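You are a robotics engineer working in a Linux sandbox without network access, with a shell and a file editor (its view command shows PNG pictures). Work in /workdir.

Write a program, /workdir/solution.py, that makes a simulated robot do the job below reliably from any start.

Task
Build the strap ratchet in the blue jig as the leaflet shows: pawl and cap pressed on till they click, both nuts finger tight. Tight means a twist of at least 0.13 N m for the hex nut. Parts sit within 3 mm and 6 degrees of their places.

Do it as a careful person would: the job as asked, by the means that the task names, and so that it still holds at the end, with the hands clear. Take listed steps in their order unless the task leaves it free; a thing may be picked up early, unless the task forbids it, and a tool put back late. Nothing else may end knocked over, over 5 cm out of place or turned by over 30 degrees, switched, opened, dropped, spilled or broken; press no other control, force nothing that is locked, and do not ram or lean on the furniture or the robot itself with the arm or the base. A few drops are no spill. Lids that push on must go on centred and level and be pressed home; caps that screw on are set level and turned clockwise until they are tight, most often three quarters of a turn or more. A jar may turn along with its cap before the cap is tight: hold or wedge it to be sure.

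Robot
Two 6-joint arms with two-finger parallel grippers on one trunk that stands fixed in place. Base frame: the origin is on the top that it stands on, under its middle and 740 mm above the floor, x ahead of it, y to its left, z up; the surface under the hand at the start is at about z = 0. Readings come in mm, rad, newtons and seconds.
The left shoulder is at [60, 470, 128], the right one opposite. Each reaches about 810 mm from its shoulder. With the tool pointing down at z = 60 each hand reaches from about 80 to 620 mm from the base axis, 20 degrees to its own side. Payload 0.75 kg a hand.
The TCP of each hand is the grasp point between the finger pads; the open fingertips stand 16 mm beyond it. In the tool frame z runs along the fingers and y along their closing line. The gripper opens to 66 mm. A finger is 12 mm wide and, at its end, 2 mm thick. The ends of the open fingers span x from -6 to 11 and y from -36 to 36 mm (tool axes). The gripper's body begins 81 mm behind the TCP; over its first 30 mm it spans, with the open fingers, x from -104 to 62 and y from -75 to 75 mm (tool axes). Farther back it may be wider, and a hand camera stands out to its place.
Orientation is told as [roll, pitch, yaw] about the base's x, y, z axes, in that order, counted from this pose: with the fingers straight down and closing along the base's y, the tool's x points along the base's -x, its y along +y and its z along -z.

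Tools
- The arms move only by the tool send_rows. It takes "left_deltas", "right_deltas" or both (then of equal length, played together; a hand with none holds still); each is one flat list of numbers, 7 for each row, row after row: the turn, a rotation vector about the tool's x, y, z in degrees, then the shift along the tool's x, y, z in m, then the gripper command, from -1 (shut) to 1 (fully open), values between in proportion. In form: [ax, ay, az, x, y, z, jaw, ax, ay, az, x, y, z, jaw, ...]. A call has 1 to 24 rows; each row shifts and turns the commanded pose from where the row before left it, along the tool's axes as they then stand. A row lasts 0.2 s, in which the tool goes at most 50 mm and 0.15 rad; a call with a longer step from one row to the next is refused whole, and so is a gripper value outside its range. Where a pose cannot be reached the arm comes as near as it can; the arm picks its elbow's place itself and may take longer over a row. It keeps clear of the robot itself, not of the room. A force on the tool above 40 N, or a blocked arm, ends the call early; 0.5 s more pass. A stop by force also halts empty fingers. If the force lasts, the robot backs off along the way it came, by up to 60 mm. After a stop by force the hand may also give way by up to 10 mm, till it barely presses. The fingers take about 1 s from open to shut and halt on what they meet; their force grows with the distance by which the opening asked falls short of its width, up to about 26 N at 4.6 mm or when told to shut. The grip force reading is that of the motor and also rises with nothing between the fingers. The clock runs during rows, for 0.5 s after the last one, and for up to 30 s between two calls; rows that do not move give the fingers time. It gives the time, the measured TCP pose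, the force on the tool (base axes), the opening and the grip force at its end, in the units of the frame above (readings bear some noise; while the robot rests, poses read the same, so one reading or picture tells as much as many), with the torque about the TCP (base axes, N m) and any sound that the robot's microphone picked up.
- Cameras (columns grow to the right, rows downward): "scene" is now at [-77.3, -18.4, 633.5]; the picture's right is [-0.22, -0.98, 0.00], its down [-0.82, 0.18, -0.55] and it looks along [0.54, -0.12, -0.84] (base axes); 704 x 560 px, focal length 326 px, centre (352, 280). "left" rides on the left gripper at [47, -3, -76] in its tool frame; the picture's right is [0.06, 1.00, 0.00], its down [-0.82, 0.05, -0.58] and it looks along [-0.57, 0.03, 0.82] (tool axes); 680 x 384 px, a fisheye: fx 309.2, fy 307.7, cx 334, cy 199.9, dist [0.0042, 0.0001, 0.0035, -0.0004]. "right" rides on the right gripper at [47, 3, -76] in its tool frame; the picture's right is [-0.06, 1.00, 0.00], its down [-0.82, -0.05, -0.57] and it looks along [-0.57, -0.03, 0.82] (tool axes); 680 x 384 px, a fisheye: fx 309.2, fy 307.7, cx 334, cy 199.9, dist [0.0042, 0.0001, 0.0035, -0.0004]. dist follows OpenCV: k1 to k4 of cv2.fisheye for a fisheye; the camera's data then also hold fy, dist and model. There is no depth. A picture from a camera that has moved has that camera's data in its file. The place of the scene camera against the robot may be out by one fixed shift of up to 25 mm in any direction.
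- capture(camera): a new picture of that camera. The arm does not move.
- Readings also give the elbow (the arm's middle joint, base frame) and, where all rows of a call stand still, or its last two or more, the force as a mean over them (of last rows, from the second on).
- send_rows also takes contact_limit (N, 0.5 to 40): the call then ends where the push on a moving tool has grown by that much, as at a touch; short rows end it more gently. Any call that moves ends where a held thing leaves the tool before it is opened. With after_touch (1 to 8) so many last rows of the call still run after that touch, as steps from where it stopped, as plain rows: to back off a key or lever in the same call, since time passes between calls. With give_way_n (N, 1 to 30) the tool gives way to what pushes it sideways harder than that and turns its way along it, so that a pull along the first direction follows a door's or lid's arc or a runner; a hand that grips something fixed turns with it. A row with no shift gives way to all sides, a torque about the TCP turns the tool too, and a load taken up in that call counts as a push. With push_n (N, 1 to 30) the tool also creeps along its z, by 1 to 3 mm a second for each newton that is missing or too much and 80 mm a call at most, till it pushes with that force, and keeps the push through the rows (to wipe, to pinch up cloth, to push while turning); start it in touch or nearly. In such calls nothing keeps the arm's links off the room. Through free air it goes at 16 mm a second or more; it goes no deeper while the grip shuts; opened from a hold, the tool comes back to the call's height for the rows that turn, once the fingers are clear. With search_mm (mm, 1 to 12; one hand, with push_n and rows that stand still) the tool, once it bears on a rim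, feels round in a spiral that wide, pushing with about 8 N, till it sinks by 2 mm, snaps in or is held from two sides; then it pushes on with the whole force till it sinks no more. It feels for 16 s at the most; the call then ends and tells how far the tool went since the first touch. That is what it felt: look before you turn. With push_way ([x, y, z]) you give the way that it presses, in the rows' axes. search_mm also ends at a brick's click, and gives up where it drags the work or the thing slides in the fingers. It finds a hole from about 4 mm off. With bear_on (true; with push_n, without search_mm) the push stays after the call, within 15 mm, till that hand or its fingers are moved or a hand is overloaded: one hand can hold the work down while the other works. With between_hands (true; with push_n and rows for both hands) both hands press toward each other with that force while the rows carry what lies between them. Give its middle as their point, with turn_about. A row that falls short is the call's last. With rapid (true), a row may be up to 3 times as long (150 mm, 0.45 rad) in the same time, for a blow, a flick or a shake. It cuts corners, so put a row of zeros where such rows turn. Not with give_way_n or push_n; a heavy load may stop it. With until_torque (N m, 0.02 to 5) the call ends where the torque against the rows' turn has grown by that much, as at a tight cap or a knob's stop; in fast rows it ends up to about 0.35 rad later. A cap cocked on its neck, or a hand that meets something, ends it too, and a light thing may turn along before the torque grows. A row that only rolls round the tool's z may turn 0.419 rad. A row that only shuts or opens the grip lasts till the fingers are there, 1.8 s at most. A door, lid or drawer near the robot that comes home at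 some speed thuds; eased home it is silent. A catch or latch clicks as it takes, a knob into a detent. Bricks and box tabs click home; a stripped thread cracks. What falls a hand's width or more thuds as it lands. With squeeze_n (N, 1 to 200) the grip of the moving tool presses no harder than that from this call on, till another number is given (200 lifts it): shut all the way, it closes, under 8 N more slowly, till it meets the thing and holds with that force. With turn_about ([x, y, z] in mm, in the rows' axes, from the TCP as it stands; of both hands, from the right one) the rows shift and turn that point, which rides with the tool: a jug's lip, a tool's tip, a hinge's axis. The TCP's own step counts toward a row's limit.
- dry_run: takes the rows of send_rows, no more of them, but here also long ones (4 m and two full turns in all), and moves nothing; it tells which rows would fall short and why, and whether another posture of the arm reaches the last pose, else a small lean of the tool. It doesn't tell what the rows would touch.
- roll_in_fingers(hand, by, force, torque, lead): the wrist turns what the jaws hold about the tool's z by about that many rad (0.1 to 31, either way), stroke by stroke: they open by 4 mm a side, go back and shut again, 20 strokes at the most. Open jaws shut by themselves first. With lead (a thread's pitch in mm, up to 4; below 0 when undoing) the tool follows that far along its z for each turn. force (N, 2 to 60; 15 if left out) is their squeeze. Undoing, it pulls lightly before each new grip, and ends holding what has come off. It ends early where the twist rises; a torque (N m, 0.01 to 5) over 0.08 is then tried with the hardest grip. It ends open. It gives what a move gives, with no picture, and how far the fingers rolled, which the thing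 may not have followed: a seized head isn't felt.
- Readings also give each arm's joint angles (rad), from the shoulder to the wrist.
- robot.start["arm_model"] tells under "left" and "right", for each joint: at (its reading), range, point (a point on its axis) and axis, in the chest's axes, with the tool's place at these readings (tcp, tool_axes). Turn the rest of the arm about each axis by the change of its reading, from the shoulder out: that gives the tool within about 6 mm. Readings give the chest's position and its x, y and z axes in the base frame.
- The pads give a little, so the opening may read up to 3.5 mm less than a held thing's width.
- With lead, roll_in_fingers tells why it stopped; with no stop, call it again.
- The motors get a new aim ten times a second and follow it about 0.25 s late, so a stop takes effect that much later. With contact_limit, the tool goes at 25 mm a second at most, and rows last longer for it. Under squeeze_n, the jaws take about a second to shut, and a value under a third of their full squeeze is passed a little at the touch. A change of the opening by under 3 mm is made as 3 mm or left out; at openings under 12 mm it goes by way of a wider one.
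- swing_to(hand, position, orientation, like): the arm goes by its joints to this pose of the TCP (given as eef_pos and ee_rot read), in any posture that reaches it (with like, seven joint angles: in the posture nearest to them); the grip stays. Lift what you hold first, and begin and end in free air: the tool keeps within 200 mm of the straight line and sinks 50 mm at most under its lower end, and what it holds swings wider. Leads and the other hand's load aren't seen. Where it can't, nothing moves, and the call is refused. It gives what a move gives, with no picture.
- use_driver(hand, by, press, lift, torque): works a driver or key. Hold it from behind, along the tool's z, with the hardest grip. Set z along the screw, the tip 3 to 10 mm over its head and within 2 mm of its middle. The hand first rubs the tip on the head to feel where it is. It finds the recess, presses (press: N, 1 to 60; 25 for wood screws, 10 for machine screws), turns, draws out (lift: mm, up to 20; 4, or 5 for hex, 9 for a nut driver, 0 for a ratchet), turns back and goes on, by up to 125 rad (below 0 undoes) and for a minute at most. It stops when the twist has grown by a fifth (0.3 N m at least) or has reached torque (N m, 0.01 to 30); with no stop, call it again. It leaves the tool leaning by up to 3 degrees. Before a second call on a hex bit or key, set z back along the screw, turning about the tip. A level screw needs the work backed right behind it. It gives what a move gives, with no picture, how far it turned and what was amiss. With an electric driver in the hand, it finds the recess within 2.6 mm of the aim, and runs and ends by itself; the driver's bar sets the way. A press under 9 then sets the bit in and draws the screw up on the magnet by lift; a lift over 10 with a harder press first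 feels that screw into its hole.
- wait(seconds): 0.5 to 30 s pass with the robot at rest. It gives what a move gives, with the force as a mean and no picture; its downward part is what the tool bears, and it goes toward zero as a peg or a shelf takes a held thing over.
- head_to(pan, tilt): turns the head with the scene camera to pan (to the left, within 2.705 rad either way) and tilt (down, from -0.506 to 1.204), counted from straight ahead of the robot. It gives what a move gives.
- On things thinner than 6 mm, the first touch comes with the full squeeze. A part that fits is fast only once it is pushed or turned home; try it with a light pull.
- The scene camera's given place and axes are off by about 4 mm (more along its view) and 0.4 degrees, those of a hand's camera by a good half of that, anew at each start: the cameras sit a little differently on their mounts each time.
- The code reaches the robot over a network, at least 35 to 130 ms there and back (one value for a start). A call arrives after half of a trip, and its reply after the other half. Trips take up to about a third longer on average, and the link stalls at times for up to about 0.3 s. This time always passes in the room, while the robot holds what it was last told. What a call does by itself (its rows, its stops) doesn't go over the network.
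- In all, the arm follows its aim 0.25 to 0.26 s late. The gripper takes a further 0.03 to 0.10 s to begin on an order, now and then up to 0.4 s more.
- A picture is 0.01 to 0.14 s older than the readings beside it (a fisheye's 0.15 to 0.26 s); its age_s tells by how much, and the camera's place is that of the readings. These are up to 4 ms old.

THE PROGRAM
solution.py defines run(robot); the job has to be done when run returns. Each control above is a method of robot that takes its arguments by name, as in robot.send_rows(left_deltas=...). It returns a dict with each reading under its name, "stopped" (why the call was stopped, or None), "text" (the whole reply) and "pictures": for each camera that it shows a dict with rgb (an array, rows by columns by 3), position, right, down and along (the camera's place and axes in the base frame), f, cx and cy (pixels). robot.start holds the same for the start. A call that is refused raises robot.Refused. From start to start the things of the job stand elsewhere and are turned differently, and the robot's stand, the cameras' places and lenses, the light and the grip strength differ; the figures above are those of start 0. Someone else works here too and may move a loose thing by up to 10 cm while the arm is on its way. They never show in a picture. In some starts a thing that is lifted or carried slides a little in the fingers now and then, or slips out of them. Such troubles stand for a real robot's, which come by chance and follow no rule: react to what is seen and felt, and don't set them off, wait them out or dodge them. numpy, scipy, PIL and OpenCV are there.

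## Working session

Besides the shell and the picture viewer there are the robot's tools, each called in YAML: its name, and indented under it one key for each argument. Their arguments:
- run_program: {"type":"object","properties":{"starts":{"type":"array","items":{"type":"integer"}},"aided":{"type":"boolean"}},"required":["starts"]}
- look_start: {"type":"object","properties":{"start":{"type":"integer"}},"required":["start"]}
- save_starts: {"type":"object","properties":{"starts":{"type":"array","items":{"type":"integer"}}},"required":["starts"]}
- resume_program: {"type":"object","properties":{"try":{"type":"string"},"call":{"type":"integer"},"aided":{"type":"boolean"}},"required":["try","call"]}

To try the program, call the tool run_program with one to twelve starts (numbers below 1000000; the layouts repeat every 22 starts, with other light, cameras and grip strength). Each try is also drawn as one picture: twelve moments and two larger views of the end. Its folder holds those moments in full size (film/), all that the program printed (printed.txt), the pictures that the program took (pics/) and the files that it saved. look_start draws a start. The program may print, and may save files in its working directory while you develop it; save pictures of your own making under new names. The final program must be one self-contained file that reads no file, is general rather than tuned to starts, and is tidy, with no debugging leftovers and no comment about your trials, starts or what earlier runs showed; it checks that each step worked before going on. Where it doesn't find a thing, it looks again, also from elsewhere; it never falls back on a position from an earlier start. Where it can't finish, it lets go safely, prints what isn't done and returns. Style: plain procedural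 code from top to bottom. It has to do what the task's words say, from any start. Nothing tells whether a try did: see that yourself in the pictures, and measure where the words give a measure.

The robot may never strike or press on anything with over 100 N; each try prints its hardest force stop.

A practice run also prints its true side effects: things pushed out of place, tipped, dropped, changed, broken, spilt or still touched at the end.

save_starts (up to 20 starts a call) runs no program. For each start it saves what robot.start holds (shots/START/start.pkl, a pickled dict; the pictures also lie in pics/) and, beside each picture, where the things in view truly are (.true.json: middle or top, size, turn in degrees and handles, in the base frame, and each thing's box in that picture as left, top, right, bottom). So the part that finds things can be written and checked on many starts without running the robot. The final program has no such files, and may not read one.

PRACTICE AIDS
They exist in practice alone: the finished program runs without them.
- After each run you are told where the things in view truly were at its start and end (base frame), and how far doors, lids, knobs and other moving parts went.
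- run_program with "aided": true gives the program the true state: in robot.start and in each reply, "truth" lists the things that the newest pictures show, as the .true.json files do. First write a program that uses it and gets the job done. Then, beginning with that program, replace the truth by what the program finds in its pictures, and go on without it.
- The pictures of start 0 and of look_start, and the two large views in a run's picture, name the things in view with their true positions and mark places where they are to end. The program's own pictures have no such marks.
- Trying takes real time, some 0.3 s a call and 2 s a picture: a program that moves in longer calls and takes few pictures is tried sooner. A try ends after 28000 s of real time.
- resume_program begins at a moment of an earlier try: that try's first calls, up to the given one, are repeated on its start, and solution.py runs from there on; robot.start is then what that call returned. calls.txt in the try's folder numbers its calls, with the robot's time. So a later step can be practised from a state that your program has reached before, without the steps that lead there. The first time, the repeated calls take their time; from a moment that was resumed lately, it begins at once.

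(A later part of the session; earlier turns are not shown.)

View /tmp/m.png

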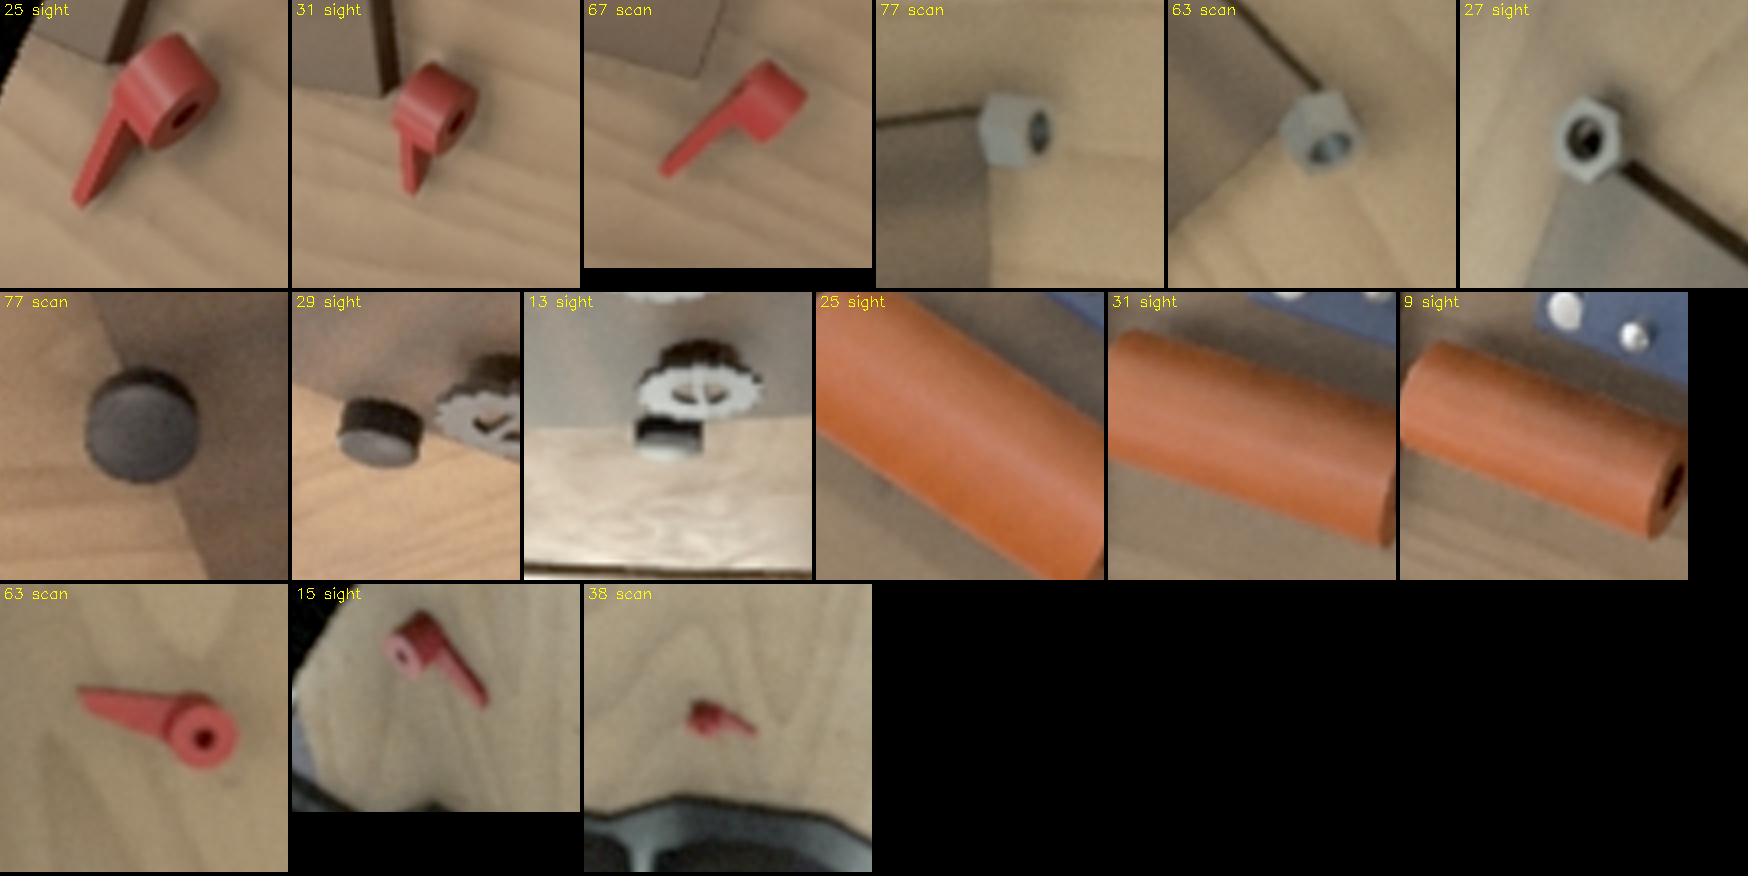

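```bash
cd /workdir && wc -l src/*.py trials/lib.py && cat mk.sh last.sh
```

```text
  327 src/a_geom.py
  121 src/b_parts.py
  233 src/c_arm.py
  205 src/d_look.py
   99 src/f_plan.py
  106 src/g_hand.py
   58 src/z_dev.py
  144 trials/lib.py
 1293 total
#!/bin/bash
# usage: mk.sh trialfile  -> dev build
cd /workdir/src; cat [a-y]_*.py > /workdir/dev/core.py; cat [a-y]_*.py z_dev.py "$1" > /workdir/solution.py; python3 -c "import ast;ast.parse(open('/workdir/solution.py').read())"
#!/bin/bash
cat $(ls -d /workdir/runs/* | tail -1)/log.txt | sed -E 's/ +/ /g; s/\[ /[/g'
```

```bash
cd /workdir && cat src/a_geom.py src/b_parts.py
```

```text
import time
from itertools import product
from types import SimpleNamespace

import cv2
import numpy as np
from scipy.optimize import least_squares
from scipy.spatial import ConvexHull
from scipy.spatial.transform import Rotation

# Lengths are in mm and angles in rad. A pose is a 4 x 4 matrix.

X, Y, Z = np.eye(3)
ANY_TURN = np.arange(24) * np.pi / 12
HALF_TURNS = (0, np.pi)


# ---------------------------------------------------------------- poses

def pose(position=(0, 0, 0), turn=(0, 0, 0)):
    """The pose with this position and this rotation (vector or matrix)."""
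    T = np.eye(4)
    turn = np.asarray(turn, float)
    T[:3, :3] = turn if turn.ndim == 2 else cv2.Rodrigues(turn)[0]
    T[:3, 3] = position
    return T


def inv(T):
    return pose(-T[:3, :3].T @ T[:3, 3], T[:3, :3].T)


def apply(T, points):
    return np.asarray(points, float) @ T[:3, :3].T + T[:3, 3]


def turn_of(T):
    return Rotation.from_matrix(T[:3, :3]).as_rotvec()


def six(T):
    """Shift and rotation vector of a pose."""
    return np.r_[T[:3, 3], turn_of(T)]


def yaw_of(T):
    return np.arctan2(T[1, 0] - T[0, 1], T[0, 0] + T[1, 1])


def wrap(angle, period=2 * np.pi):
    return (angle + period / 2) % period - period / 2


def size(v):
    return np.linalg.norm(v, axis=-1)


def unit(v):
    return v / (size(v)[..., None] + 1e-12)


def moved(T, shift):
    return pose(shift) @ T


def about(point, turn):
    """The motion that turns things round this point."""
    return pose(point, turn) @ pose(-point)


def flat(x, y, z, yaw):
    """A level pose."""
    return pose((x, y, z), yaw * Z)


def levelled(T):
    return flat(*T[:3, 3], yaw_of(T))


def tilt_of(T):
    return np.arccos(np.clip(T[2, 2], -1, 1))


def spread(shift, turn):
    """A covariance from the standard deviations of a shift and of a turn."""
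    return np.diag(np.r_[shift * np.ones(3), turn * np.ones(3)] ** 2)


def restate(covariance, T):
    """A covariance in the axes of a frame that stands at T, told in the axes in which T is given."""
    R = T[:3, :3]
    carry = np.block([[R, np.cross(T[:3, 3], R.T).T], [np.zeros((3, 3)), R]])
    return carry @ covariance @ carry.T


# ---------------------------------------------------------------- shapes

def circle(r, x=0.0, y=0.0, n=32):
    a = np.arange(n) * 2 * np.pi / n
    return np.c_[x + r * np.cos(a), y + r * np.sin(a)]


def box(x0, x1, y0, y1):
    return np.array([[x0, y0], [x1, y0], [x1, y1], [x0, y1]], float)


def link(r0, r1, length):
    """The outline round two circles on the x axis."""
    a = np.arccos((r0 - r1) / length)
    big, small = np.linspace(a, 2 * np.pi - a, 21), np.linspace(-a, a, 17)
    return np.r_[np.c_[r0 * np.cos(big), r0 * np.sin(big)],
                 np.c_[length + r1 * np.cos(small), r1 * np.sin(small)]]


def segment(r, gap, side):
    """What is left of a disc on one side of a slot along x."""
    a = np.arcsin(gap / 2 / r)
    a = np.linspace(a, np.pi - a, 13)
    return side * np.c_[r * np.cos(a), r * np.sin(a)]


def level(outline, z):
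    return np.c_[outline, np.full(len(outline), float(z))]


def hull(points, shrink=0.2):
    """The bounding planes of the convex hull, drawn in a little."""
    planes = np.unique(ConvexHull(points).equations.round(4), axis=0)
    planes[:, -1] += shrink
    return planes


def line(a, b, faces=(0, 0, 0, 0, 0, 0)):
    """Samples of an edge: point, step along it and, where it shows only as an outline, its two faces' normals."""
    n = max(1, int(size(b - a) / 2 + 0.37))
    points = a + (np.arange(n)[:, None] + 0.5) / n * (b - a)
    return np.c_[points, np.tile(np.r_[(b - a) / n, faces], (n, 1))]


def loop(points):
    return np.vstack([line(a, b) for a, b in zip(points, np.roll(points, -1, 0))])


def prism(outline, z0, z1, holes=(), top=None, ends=(0, 1), paint="steel"):
    """An upright solid. top: its upper outline, where that differs; ends: which of its rims show as edges."""
    rims = level(outline, z0), level(outline if top is None else top, z1)
    edges = [loop(rims[i]) for i in ends]
    normals = unit(np.cross(np.roll(rims[0], -1, 0) - rims[0], rims[1] - rims[0]))
    for a, b, m, n in zip(*rims, normals, np.roll(normals, 1, 0)):
        edges.append(line(a, b, np.r_[m, n] * (m @ n > 0.85)))
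    edges += [loop(level(hole, (z0, z1)[i])) for hole in holes for i in ends]
    corners = np.vstack(rims)
    holes = [np.insert(hull(hole, -0.2), 2, 0, axis=1) for hole in holes]
    return dict(corners=corners, planes=hull(corners), holes=holes, edges=np.vstack(edges), paint=paint)


def block(corners):
    """A convex solid that only hides what lies behind it."""
    corners = np.array(corners, float)
    return dict(corners=corners, planes=hull(corners), holes=[], edges=np.zeros((0, 12)), paint="black")


def rod(r, z0, z1, x=0.0, y=0.0, chamfer=0.0, paint="steel"):
    """The solids of a round pin with a chamfered tip."""
    if not chamfer:
        return [prism(circle(r, x, y), z0, z1, paint=paint)]
    return [prism(circle(r, x, y), z0, z1 - chamfer, paint=paint),
            prism(circle(r, x, y), z1 - chamfer, z1, top=circle(r - chamfer, x, y), ends=(1,), paint=paint)]


def shape(solids, marks=()):
    """A part: its solids, and its edges together with those of flat marks on it."""
    return dict(solids=solids, edges=np.vstack([s["edges"] for s in solids] + [loop(m) for m in marks]),
                corners=np.vstack([s["corners"] for s in solids]))


def joined(things):
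    """One shape from several things, pairs of shape and pose."""
    solids, edges = [], []
    for part, T in things:
        solids += [dict(solid, corners=apply(T, solid["corners"]), planes=solid["planes"] @ inv(T),
                        holes=[hole @ inv(T) for hole in solid["holes"]]) for solid in part["solids"]]
        ways = part["edges"][:, 3:].reshape(-1, 3, 3) @ T[:3, :3].T
        edges.append(np.c_[apply(T, part["edges"][:, :3]), ways.reshape(-1, 9)])
    return dict(solids=solids, edges=np.vstack(edges), corners=np.vstack([solid["corners"] for solid in solids]))


def hidden(points, eye, things):
    """Which of the points the things, pairs of shape and pose, hide from the eye."""
    result = np.zeros(len(points), bool)
    for part, T in things:
        start = apply(inv(T), eye)
        rays = apply(inv(T), points) - start
        ways = unit(rays)
        for solid in part["solids"]:
            middle = (solid["corners"].min(0) + solid["corners"].max(0)) / 2
            near = size(np.cross(ways, middle - start)) < size(solid["corners"] - middle).max()
            near = np.flatnonzero(near & ~result)
            if not len(near):
                continue
            planes = solid["planes"]
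            rate = rays[near] @ planes[:, :3].T + 1e-12
            t = -(planes[:, :3] @ start + planes[:, 3]) / rate
            enter = np.where(rate < 0, t, 0).max(1).clip(0)
            leave = np.where(rate > 0, t, 1).min(1).clip(None, 1)
            hit = enter < leave
            for hole in solid["holes"]:
                a, b = (((start + k[:, None] * rays[near]) @ hole[:, :3].T + hole[:, 3]).max(1) < 0
                        for k in (enter, leave))
                hit &= ~(a & b)
            result[near[hit]] = True
    return result


# ---------------------------------------------------------------- pictures

def camera_pose(picture):
    axes = np.array([picture["right"], picture["down"], picture["along"]], float).T
    return pose(picture["position"], Rotation.from_matrix(axes).as_matrix())


def pixels(picture, points):
    """Where points, given in the camera's axes, lie in the picture."""
    if picture.get("model") == "fisheye":
        r = np.hypot(points[..., 0], points[..., 1]) + 1e-9
        a, k = np.arctan2(r, points[..., 2]), picture["dist"]
        scale = a * (1 + a * a * (k[0] + a * a * (k[1] + a * a * (k[2] + a * a * k[3])))) / r
    else:
        scale = 1 / np.maximum(points[..., 2], 1e-3)
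    focal = [picture["f"], picture.get("fy", picture["f"])]
    return points[..., :2] * scale[..., None] * focal + [picture["cx"], picture["cy"]]


def sample(image, uv):
    """The image's values at these places; nothing outside it."""
    places = uv.reshape(-1, 2).astype(np.float32)
    count = len(places)
    places = np.r_[places, np.zeros((-count % 1024 or 1024, 2), np.float32)].reshape(-1, 1024, 2)
    values = cv2.remap(image, places, None, cv2.INTER_LINEAR)
    return values.reshape(-1, *image.shape[2:])[:count].reshape(uv.shape[:-1] + image.shape[2:])


def in_picture(picture, uv, margin=4):
    height, width = picture["rgb"].shape[:2]
    inside = (uv > margin).all(-1) & (uv[..., 0] < width - 1 - margin) & (uv[..., 1] < height - 1 - margin)
    if picture.get("model") == "fisheye":
        inside &= size(uv - [picture["cx"], picture["cy"]]) < 322
    return inside


def prepare(picture):
    """Adds the picture's brightness and colour as three planes, scaled by its overall brightness."""
    rgb = cv2.GaussianBlur(picture["rgb"].astype(np.float32), (0, 0), 0.5)
    red, green, blue = np.moveaxis(rgb / (np.median(rgb) + 10), -1, 0)
    tones = np.dstack([(red + green + blue) / 3, 1.2 * (red - green), 1.2 * (green - blue)])
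    return dict(picture, tones=tones.astype(np.float32))


def visible_edges(picture, part, T, others):
    """Points and tangents, in the part's axes, of the edges that show when it stands at T before the camera."""
    edges = part["edges"]
    sight = apply(inv(T), np.zeros(3)) - edges[:, :3]
    edges = edges[(sight * edges[:, 6:9]).sum(1) * (sight * edges[:, 9:12]).sum(1) <= 0]
    points = apply(T, edges[:, :3])
    keep = in_picture(picture, pixels(picture, points)) & (points[:, 2] > 10)
    keep &= size(np.cross(unit(points), unit(edges[:, 3:6]) @ T[:3, :3].T)) > 0.25
    edges, points = edges[keep], points[keep]
    edges = edges[~hidden(points, np.zeros(3), [(part, T)] + list(others))]
    return edges[:, :3], edges[:, 3:6]


def project_edges(picture, T, points, tangents):
    """The edge samples' places in the picture, their normals there and their weights by length."""
    uv = pixels(picture, apply(T, points))
    along = pixels(picture, apply(T, points + 0.1 * tangents)) - uv
    return uv, unit(along)[:, ::-1] * [1, -1], np.minimum(size(along) * 10 / 3.5, 1.2)


def edge_steps(picture, uv, normals, reach, keep=3):
    """Offsets along each normal, in pixels, and strengths of the strongest changes in the picture."""
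    offsets = np.arange(-reach - 1, reach + 1.01, 0.5)
    across = uv[:, None] + offsets[:, None] * normals[:, None]
    along = (normals[:, ::-1] * [1, -1])[:, None]
    profile = sum(sample(picture["tones"], across + k * along) for k in (-1.5, -0.5, 0.5, 1.5)) / 4
    change = size(profile[:, 3:] - profile[:, :-3])
    before, here, after = change[:, :-2], change[:, 1:-1], change[:, 2:]
    light = (profile[:, 4:-1, 0] + profile[:, 1:-4, 0]) / 2 + 0.3
    peaks = np.where((here > before) & (here >= after), here / light, 0)
    places = offsets[1:-4] + 0.75 + 0.25 * (after - before) / np.maximum(2 * here - before - after, 1e-6)
    best = np.argsort(-peaks, 1)[:, :keep]
    return np.take_along_axis(places, best, 1), np.take_along_axis(peaks, best, 1)


def edge_weight(strength):
    return np.clip((strength - 0.03) / 0.12, 0, 1) * np.clip(strength / 0.4, 0.3, 1) ** 0.5


def edge_rates(picture, T, points, normals):
    """How far each sample moves along its normal for a small shift and turn of the part in its own axes."""
    base = pixels(picture, apply(T, points))
    rates = np.stack([((pixels(picture, apply(T, points + 0.1 * axis)) - base) * normals).sum(1) / 0.1
                      for axis in (X, Y, Z)], 1)
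    return np.c_[rates, np.cross(points, rates)]


def refine(picture, part, T, others, expected, doubt, reaches=(5, 3, 2)):
    """Fits the part's edges to the picture, from T. expected, doubt: the pose known beforehand and its
    covariance in the part's axes. Returns the pose, its covariance and the share of edges that were found."""
    firm = np.linalg.inv(doubt)
    total, found = firm, 0.0
    for reach in reaches:
        points, tangents = visible_edges(picture, part, T, others)
        if len(points) < 8:
            return T, doubt, 0.0
        uv, normals, lengths = project_edges(picture, T, points, tangents)
        places, strengths = edge_steps(picture, uv, normals, reach)
        rates, weights = edge_rates(picture, T, points, normals), edge_weight(strengths)
        off, step = six(inv(expected) @ T), np.zeros(6)
        for width in np.geomspace(0.6 * reach, max(0.2 * reach, 0.5), 6):
            miss = places - (rates @ step)[:, None]
            odds = weights * np.exp(-0.5 * (miss / width) ** 2)
            odds *= odds / (odds.sum(1, keepdims=True) + 0.05) * lengths[:, None] / width ** 2 * 0.4
            total = firm + rates.T @ (odds.sum(1)[:, None] * rates)
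            step += np.linalg.solve(total, rates.T @ (odds * miss).sum(1) - firm @ (off + step))
        T = T @ pose(step[:3], step[3:])
        found = ((np.abs(miss) < 1.0) & (strengths > 0.06)).any(1) @ lengths / lengths.sum()
    return T, np.linalg.inv(total), found


# ---------------------------------------------------------------- the parts
# A part's origin is under its bore. The jig's origin is on the table under its socket, with x toward the handle end.

def jig_shape():
    solids = [prism(box(-135, 149.5, -39.7, 39.7), 0, 9.5, paint="blue"),
              prism(circle(21), 9.5, 14.3, ends=(0,), paint="blue"),
              prism(circle(21), 14.3, 23.5, holes=[circle(15.35)], ends=(1,), paint="blue"),
              prism(box(-115.8, -84.9, -24.8, 24.8), 9.5, 32.2, paint="blue"),
              prism(box(99.5, 129.9, -24.8, 24.8), 9.5, 24, paint="blue")]
    for side in (1, -1):
        solids += rod(2.8, 32.2, 39.4, -100, side * 19.2, 2) + rod(2.8, 24, 31.2, 115, side * 19.2, 2)
        solids += [prism(circle(4.8, x, side * 31), 9.5, 11.7, ends=(1,)) for x in (-125, 140)]
    return shape(solids, [level(circle(15.35), 14.3), level(box(-77.2, -26.9, -38.1, -25.8), 10.5),
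                          level(box(34.8, 84.9, -38.1, -25.8), 10.5)])


def spool_shape():
    solids = [prism(circle(15.05), 0, 9.8)]
    for side in (1, -1):
        half = segment(11.1, 5, side)
        solids += [prism(half, 9.8, 94.7, ends=(0,)), prism(half, 94.7, 98, top=segment(9.55, 8.3, side), ends=(1,))]
    return shape(solids)


def wheel_shape():
    a = np.arange(14)[:, None] * np.pi / 7 + [0, 0.022, 0.23]
    teeth = np.c_[np.cos(a.ravel()), np.sin(a.ravel())] * np.tile([24.95, 21.1, 23.45], 14)[:, None]
    return shape([prism(teeth, 0, 4, holes=[segment(11.4, 3.3, side) for side in (1, -1)])])


def stud(x, top):
    """A stud with its threaded, chamfered end."""
    return [prism(circle(5.9, x), 4, top - 17.5), prism(circle(5.8, x), top - 17.5, top - 1.6, ends=()),
            prism(circle(5.8, x), top - 1.6, top, top=circle(4.95, x), ends=(1,))]


JIG = jig_shape()
HANDLE_OUTLINE, FRAME_OUTLINE = link(20.1, 15.1, 115), link(21.05, 15.05, 100)
SHAPES = {
    "spool": spool_shape(),
    "lower handle arm": shape([prism(HANDLE_OUTLINE, 0, 4, holes=[circle(11.45)]),
                               prism(box(26.1, 61.3, -9, 9), 4, 7.4)] + stud(115, 93)),
    "wheel": wheel_shape(),
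    "lower frame plate": shape([prism(FRAME_OUTLINE, 0, 4, holes=[circle(11.45)], paint="brass"),
                                prism(box(22, 25.8, -16.9, 16.9), 4, 57.8, paint="brass")] + stud(100, 76)),
    "grip": shape([prism(circle(13.9), 0, 70, holes=[circle(6.2)], paint="orange")]),
    "sleeve": shape([prism(circle(9.45), 0, 54, holes=[circle(6.3)], paint="brass")]),
    "upper frame plate": shape([prism(FRAME_OUTLINE, 0, 4, holes=[circle(11.45), circle(6.45, 100)], paint="brass")]
                               + rod(3, 4, 14, 55, -4, 1.3)),
    "upper handle arm": shape([prism(HANDLE_OUTLINE, 0, 4, holes=[circle(11.45), circle(6.45, 115)])]),
    "cap": shape([prism(circle(15.35), 0, 11.1, paint="black"),
                  prism(circle(15.35), 11.1, 13, top=circle(6), ends=(), paint="black")]),
    "pawl": shape([prism(circle(8.9), 0, 12.9, holes=[circle(3.1)], paint="red"),
                   prism(np.array([[0.7, -7.3], [30, -13.9], [28.2, -7.5], [5.2, 5.7]]), 0, 3.8, paint="red")]),
    "nut": shape([prism(circle(11, n=6), 0, 12, holes=[circle(6)])]),
}

LEAFLET = shape([block([(x, y, z) for x in (-210, 210) for y, z in ((-97, 0), (37, 265), (97, 0))])])
POLE = shape(rod(50, 0, 22) + rod(28, 22, 700))
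ARM_BASE = shape(rod(108, 0, 15) + rod(70, 15, 170))


# ---------------------------------------------------------------- the gripper, in the tool's axes

def finger_shape(side):
    blade = [(9.6, -0.5, 16.5), (-1.8, -0.5, 16.5), (9.6, 2.5, 16.5), (-1.8, 2.5, 16.5),
             (21, 3, -45), (21, 29, -45), (-19.5, 3, -45), (-19.5, 29, -45)]
    root = [(x, y, z) for x, z in ((-19.5, -45), (21, -36), (28, -44), (28, -55), (15, -81), (-35, -81))
            for y in (4, 30)]
    return shape([block(np.array(corners) * [1, side, 1]) for corners in (blade, root)])


def fingertips_shape(opening):
    outline = np.array([(13.15, 9.75, -5), (9.08, 0, 15.8), (-1.27, 0, 15.8), (-8.5, 1.5, -10)]) + opening / 2 * Y
    edges = [line(a, b) for tip in (outline, outline * [1, -1, 1]) for a, b in zip(tip, tip[1:])]
    return dict(solids=[], edges=np.vstack(edges), corners=outline)


FINGERS = {side: finger_shape(side) for side in (1, -1)}
BODY = shape([block(list(product(x, y, z))) for x, y, z in (((-45, 62), (-75, 75), (-81, -120)),
                                                            ((-104, -45), (-35, 35), (-90, -140)),
                                                            ((34, 60), (-16, 16), (-66, -81)),
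                                                            ((-40, 40), (-40, 40), (-120, -240)))])


def fingers(T, opening):
    """The two fingers, as pairs of shape and pose, of a tool at T."""
    return [(FINGERS[side], T @ pose(side * opening / 2 * Y)) for side in (1, -1)]


def skin(part, step):
    """Points all over a shape, about `step` apart."""
    points = []
    for solid in part["solids"]:
        for a, b, c in solid["corners"][ConvexHull(solid["corners"]).simplices]:
            k = np.linspace(0, 1, int(2 * max(size(a - b), size(a - c)) / step) + 2)
            points += [a + u * (b - a) + v * (c - a) for u in k for v in k if u + v < 1.001]
    points = np.array(points)
    return points[np.unique((points / step * 1.4).round(), axis=0, return_index=True)[1]]


FINGER_SKIN, BODY_SKIN = skin(FINGERS[1], 6), skin(BODY, 16)


def gripper_points(opening):
    finger = FINGER_SKIN + opening / 2 * Y
    return np.vstack([finger, finger * [1, -1, 1], BODY_SKIN])


def clearance(points, things, enough=30.0):
    """How far the points stay from the things, pairs of shape and pose, up to `enough`."""
    for part, T in things:
        local = apply(inv(T), points)
        local = local[((local > part["corners"].min(0) - enough) & (local < part["corners"].max(0) + enough)).all(1)]
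        for solid in part["solids"] if len(local) else ():
            near = ((local > solid["corners"].min(0) - enough) & (local < solid["corners"].max(0) + enough)).all(1)
            if near.any():
                enough = min(enough, (local[near] @ solid["planes"][:, :3].T + solid["planes"][:, 3]).max(1).min())
    return enough
```

```bash
cd /workdir && cat src/c_arm.py
```

```text
# ---------------------------------------------------------------- the arms
# The joints' zero points are off by some degrees. `told` poses are as the robot reads and takes them; all other poses
# are corrected by the offsets that calibrate() finds.

UPPER_ARM, FOREARM, HAND = 305.94, 299.9, 199.7
DOWN = np.diag([-1.0, 1, -1])
OPEN = 66.0
TRAIL_ON, TRAIL_BACK = np.array([[2, 5, 4, 2, 2, 2], [-2, -35, -12, -2, -4, -2]]) / 1000

robot = None
arms = {}
cell = SimpleNamespace(sounds="")


class Trouble(Exception):
    """A step did not go as it should."""


def forward(arm, q):
    """The tool's pose at these joint angles."""
    return (pose(arm.shoulder, q[0] * Z) @ pose(turn=q[1] * Y) @ pose(UPPER_ARM * Z, q[2] * Y)
            @ pose(FOREARM * Z, q[3] * Z) @ pose(turn=q[4] * Y) @ pose(HAND * Z, q[5] * Z))


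def joints(arm, T):
    """The joint angles, elbow up, for a pose of the tool or for each of many."""
    wrist = T[..., :3, 3] - HAND * T[..., :3, 2] - arm.shoulder
    waist, slope = np.arctan2(wrist[..., 1], wrist[..., 0]), np.arctan2(size(wrist[..., :2]), wrist[..., 2])
    far = size(wrist)
    upper = slope - np.arccos(np.minimum((UPPER_ARM ** 2 + far ** 2 - FOREARM ** 2) / (2 * UPPER_ARM * far), 1))
    fore = slope + np.arccos(np.minimum((FOREARM ** 2 + far ** 2 - UPPER_ARM ** 2) / (2 * FOREARM * far), 1))
    R = Rotation.from_euler("yz", np.c_[np.ravel(fore), np.ravel(waist)]).inv().as_matrix()
    R = R.reshape(T[..., :3, :3].shape) @ T[..., :3, :3]
    return np.array([waist, upper, fore - upper, np.arctan2(R[..., 1, 2], R[..., 0, 2]),
                     np.arccos(np.clip(R[..., 2, 2], -1, 1)), np.arctan2(R[..., 2, 1], -R[..., 2, 0])])


def strain(arm, T):
    """How ill a pose, or each of many, suits the arm: infinite where it is out of reach."""
    _, shoulder, elbow, twist, wrist, roll = np.abs(joints(arm, T))
    fits = (shoulder < 1.36) & (elbow > 0.3) & (elbow < 2.8) & (twist < 1.5) & (abs(wrist - 1.2) < 0.9) & (roll < 2.9)
    cost = 3 * (1.2 - elbow).clip(0) ** 2 + 3 * (elbow - 2.3).clip(0) + (roll - 2.4).clip(0)
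    return np.where(fits, cost + 0.5 * twist ** 2 + 0.03 * roll ** 2, np.inf)


def told_pose(reply, hand):
    return pose(reply[hand + "_eef_pos"], Rotation.from_euler("xyz", reply[hand + "_ee_rot"]).as_matrix() @ DOWN)


def tool(arm):
    """Where the tool is."""
    return forward(arm, joints(arm, arm.told) + arm.offsets)


def goal(arm):
    """Where the tool is asked to be."""
    return forward(arm, joints(arm, arm.aim) + arm.offsets)


def set_up(start):
    for hand in ("left", "right"):
        told = told_pose(start, hand)
        shoulder = start["chest position"] + np.array(start["arm_model"][hand]["point"][1], float)
        mount = inv(told) @ camera_pose(start["pictures"][hand])
        arms[hand] = SimpleNamespace(hand=hand, side=np.sign(shoulder[1]), shoulder=shoulder, told=told, aim=told,
                                     offsets=np.zeros(6), told_mount=mount, mount=mount, jaw=OPEN,
                                     opening=start[hand + "_width"], held=None, grasp=None)
    cell.furniture = [(POLE, np.eye(4))]
    cell.assembly, cell.built, cell.loose, cell.sightings = JIG, [], [], []


def take_in(reply, arm=None):
    """Notes the readings of a reply. Returns whether the arm's move was cut short."""
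    for each in arms.values():
        each.told, each.opening = told_pose(reply, each.hand), reply[each.hand + "_width"]
        each.force = np.array(reply[each.hand + "_force"], float)
    cell.reply = reply
    cell.sounds += reply.get("heard") or ""
    short = bool(reply["stopped"]) or any("out of reach" in key for key in reply)
    if short and arm:
        arm.aim = arm.told
    return short


def rows_for(arm, start, aims):
    rows = []
    for a, b in zip([start] + aims, aims):
        step = six(inv(a) @ b)
        rows += [*np.degrees(step[3:]), *step[:3] / 1000, 2 * arm.jaw / OPEN - 1]
    return {arm.hand + "_deltas": [float(value) for value in rows]}


def send(arm, path, rest=2, **options):
    """Leads the tool through these poses, one to a row, and lets it come to rest. Returns whether it got there."""
    aims = [forward(arm, joints(arm, T) - arm.offsets) for T in path + path[-1:] * rest]
    while aims:
        reply = robot.send_rows(**rows_for(arm, arm.aim, aims[:24]), **options)
        arm.aim, aims = aims[:24][-1], aims[24:]
        if take_in(reply, arm):
            return False
    return True


def straight(a, b, step=30.0):
    """Poses along the straight line from a to b."""
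    turn = turn_of(inv(a) @ b)
    n = int(max(size(b[:3, 3] - a[:3, 3]) / step, size(turn) / 0.12)) + 1
    return [moved(a @ pose(turn=turn * k / n), (b[:3, 3] - a[:3, 3]) * k / n) for k in range(1, n + 1)]


def thinned(path, step):
    """The poses, one to a row, that follow a path."""
    steps = [six(inv(p) @ q) for p, q in zip(path, path[1:])]
    effort = np.cumsum([0] + [max(size(s[:3]) / step, size(s[3:]) / 0.12) + 1e-6 for s in steps])
    poses = []
    for k in np.interp(np.linspace(0, effort[-1], int(effort[-1]) + 2)[1:], effort, np.arange(len(path))):
        i = min(int(k), len(steps) - 1)
        poses.append(path[i] @ pose(steps[i][:3] * (k - i), steps[i][3:] * (k - i)))
    return poses


def move(arm, T, step=30.0, **options):
    return send(arm, straight(goal(arm), T, step), **options)


def shift(arm, by, step=30.0, **options):
    return move(arm, moved(goal(arm), by), step, **options)


def follow(arm, path, rest=2):
    """Leads the tool along the path from where it is. Each joint is asked to run ahead by as much as it trails."""
    qs, aims = np.array([joints(arm, T) for T in [tool(arm)] + path]), [goal(arm)]
    turns = np.diff(qs, axis=0)
    for q, turn in zip(qs, np.vstack([turns[:1], turns])):
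        back = TRAIL_BACK * [1, size((forward(arm, q)[:3, 3] - arm.shoulder)[:2]) / 500, 1, 1, 1, 1]
        aims += straight(aims[-1], forward(arm, q + np.where(turn > 0, TRAIL_ON, back)), 46)
    if not send(arm, aims[1:], rest):
        raise Trouble(f"the {arm.hand} arm was stopped on its way")


def glide(arm, *poses, step=14.0):
    """Goes through these poses in straight lines."""
    follow(arm, [T for a, b in zip((tool(arm),) + poses, poses) for T in straight(a, b, step)])


def set_jaw(arm, opening, **options):
    arm.jaw = float(np.clip(opening, 0, OPEN))
    send(arm, [goal(arm)], **options)


def raised(arm, T, height):
    """The pose above T at this height, drawn in toward the shoulder as far as the arm needs."""
    T = moved(T, max(height - T[2, 3], 0) * Z)
    inward = unit((arm.shoulder - T[:3, 3]) * [1, 1, 0])
    while joints(arm, T)[2] < 0.25:
        T = moved(T, 2 * inward)
    return T


def rise(arm, by):
    now = tool(arm)
    follow(arm, thinned([raised(arm, now, now[2, 3] + z) for z in np.linspace(0, by, 12)], 12))


def route(arm, a, b, height, tuck):
    """The poses up from a, across at this height by an even turn of the joints, and down to b. With tuck the hand is
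    drawn in toward the shoulder by that share on the way."""
    up, down = ([raised(arm, T, z) for z in np.linspace(T[2, 3], max(height, T[2, 3]), 12)] for T in (a, b))
    ends, across = [np.r_[joints(arm, T), T[2, 3]] for T in (up[-1], down[-1])], []
    for k in np.linspace(0, 1, 40):
        *q, z = ends[0] + (ends[1] - ends[0]) * k
        T = forward(arm, q)
        inward = (arm.shoulder - T[:3, 3]) * [1, 1, 0] * tuck * min(1, 6 * k, 6 - 6 * k)
        across.append(raised(arm, moved(T, (z - T[2, 3]) * Z + inward), 0))
    return thinned([a] + up, 25) + thinned(across, 36) + thinned(down[::-1] + [b], 16)


def leeway(arm, path, enough=25.0):
    """How far the hand and what it holds stay from the furniture at each pose of a path."""
    points = gripper_points(arm.jaw)
    if arm.held:
        points = np.r_[points, apply(arm.grasp, arm.held.shape["corners"])]
    return np.array([clearance(apply(T, points), cell.furniture, enough) for T in path])


def travel(arm, T, height=170.0):
    """Goes up, across with the hand and what it holds above this height, and down to T, round the furniture."""
    if arm.held:
        height = max(height, 135 + max(U[2, 3] - apply(U @ arm.grasp, arm.held.shape["corners"])[:, 2].min()
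                                       for U in (tool(arm), T)))
    routes, enough = [], leeway(arm, [tool(arm), T]).min() - 2
    for more, tuck in ((0, 0), (0, 0.15), (60, 0), (0, 0.3), (60, 0.3), (140, 0)):
        path = route(arm, tool(arm), T, height + more, tuck)
        routes.append((leeway(arm, path).min(), path))
        if routes[-1][0] >= enough:
            break
    gap, path = max(routes, key=lambda found: found[0])
    if len(routes) > 1: say("   route", len(routes), "gap %.0f of %.0f" % (gap, enough))  #D
    if gap < min(enough, 3):
        raise Trouble(f"the {arm.hand} arm finds no free way")
    follow(arm, path)


def park(arm):
    turn = Rotation.from_euler("z", arm.side * 0.45).as_matrix() @ DOWN
    travel(arm, pose(arm.shoulder * [1, 1, 0] + (230, arm.side * 110, 260), turn))


def steer(arm, T, point, gain=0.7):
    """One move of the tool's `point` toward where it lies at T. Shoulder and elbow have much play, so they are not
    turned back for a small error: the wrist makes up for them."""
    now = tool(arm)
    q, used = joints(arm, now), [0, 1, 4, 5]
    to = apply(now, point) + (apply(T, point) - apply(now, point)) * [gain, gain, 1]

    def miss(turns):
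        U = forward(arm, q + turns)
        return np.r_[to - apply(U, point), turn_of(T @ inv(U))[2] - (1 - gain) * turn_of(T @ inv(now))[2]]

    need = (joints(arm, T) - q) * gain
    need[2] *= not -0.03 < need[2] < 0
    for _ in range(2):
        rates = np.array([miss(need) - miss(need + 1e-4 * e) for e in np.eye(6)[used]]).T * 1e4
        need[used] += np.linalg.solve(rates, miss(need))
    need[1] *= not -0.03 < need[1] < 0
    return move(arm, forward(arm, joints(arm, goal(arm)) + need), 8)


def lag(arm):
    """How far the tool stays above where it is asked to be: a measure of how hard it bears on something."""
    return tool(arm)[2, 3] - goal(arm)[2, 3]
```

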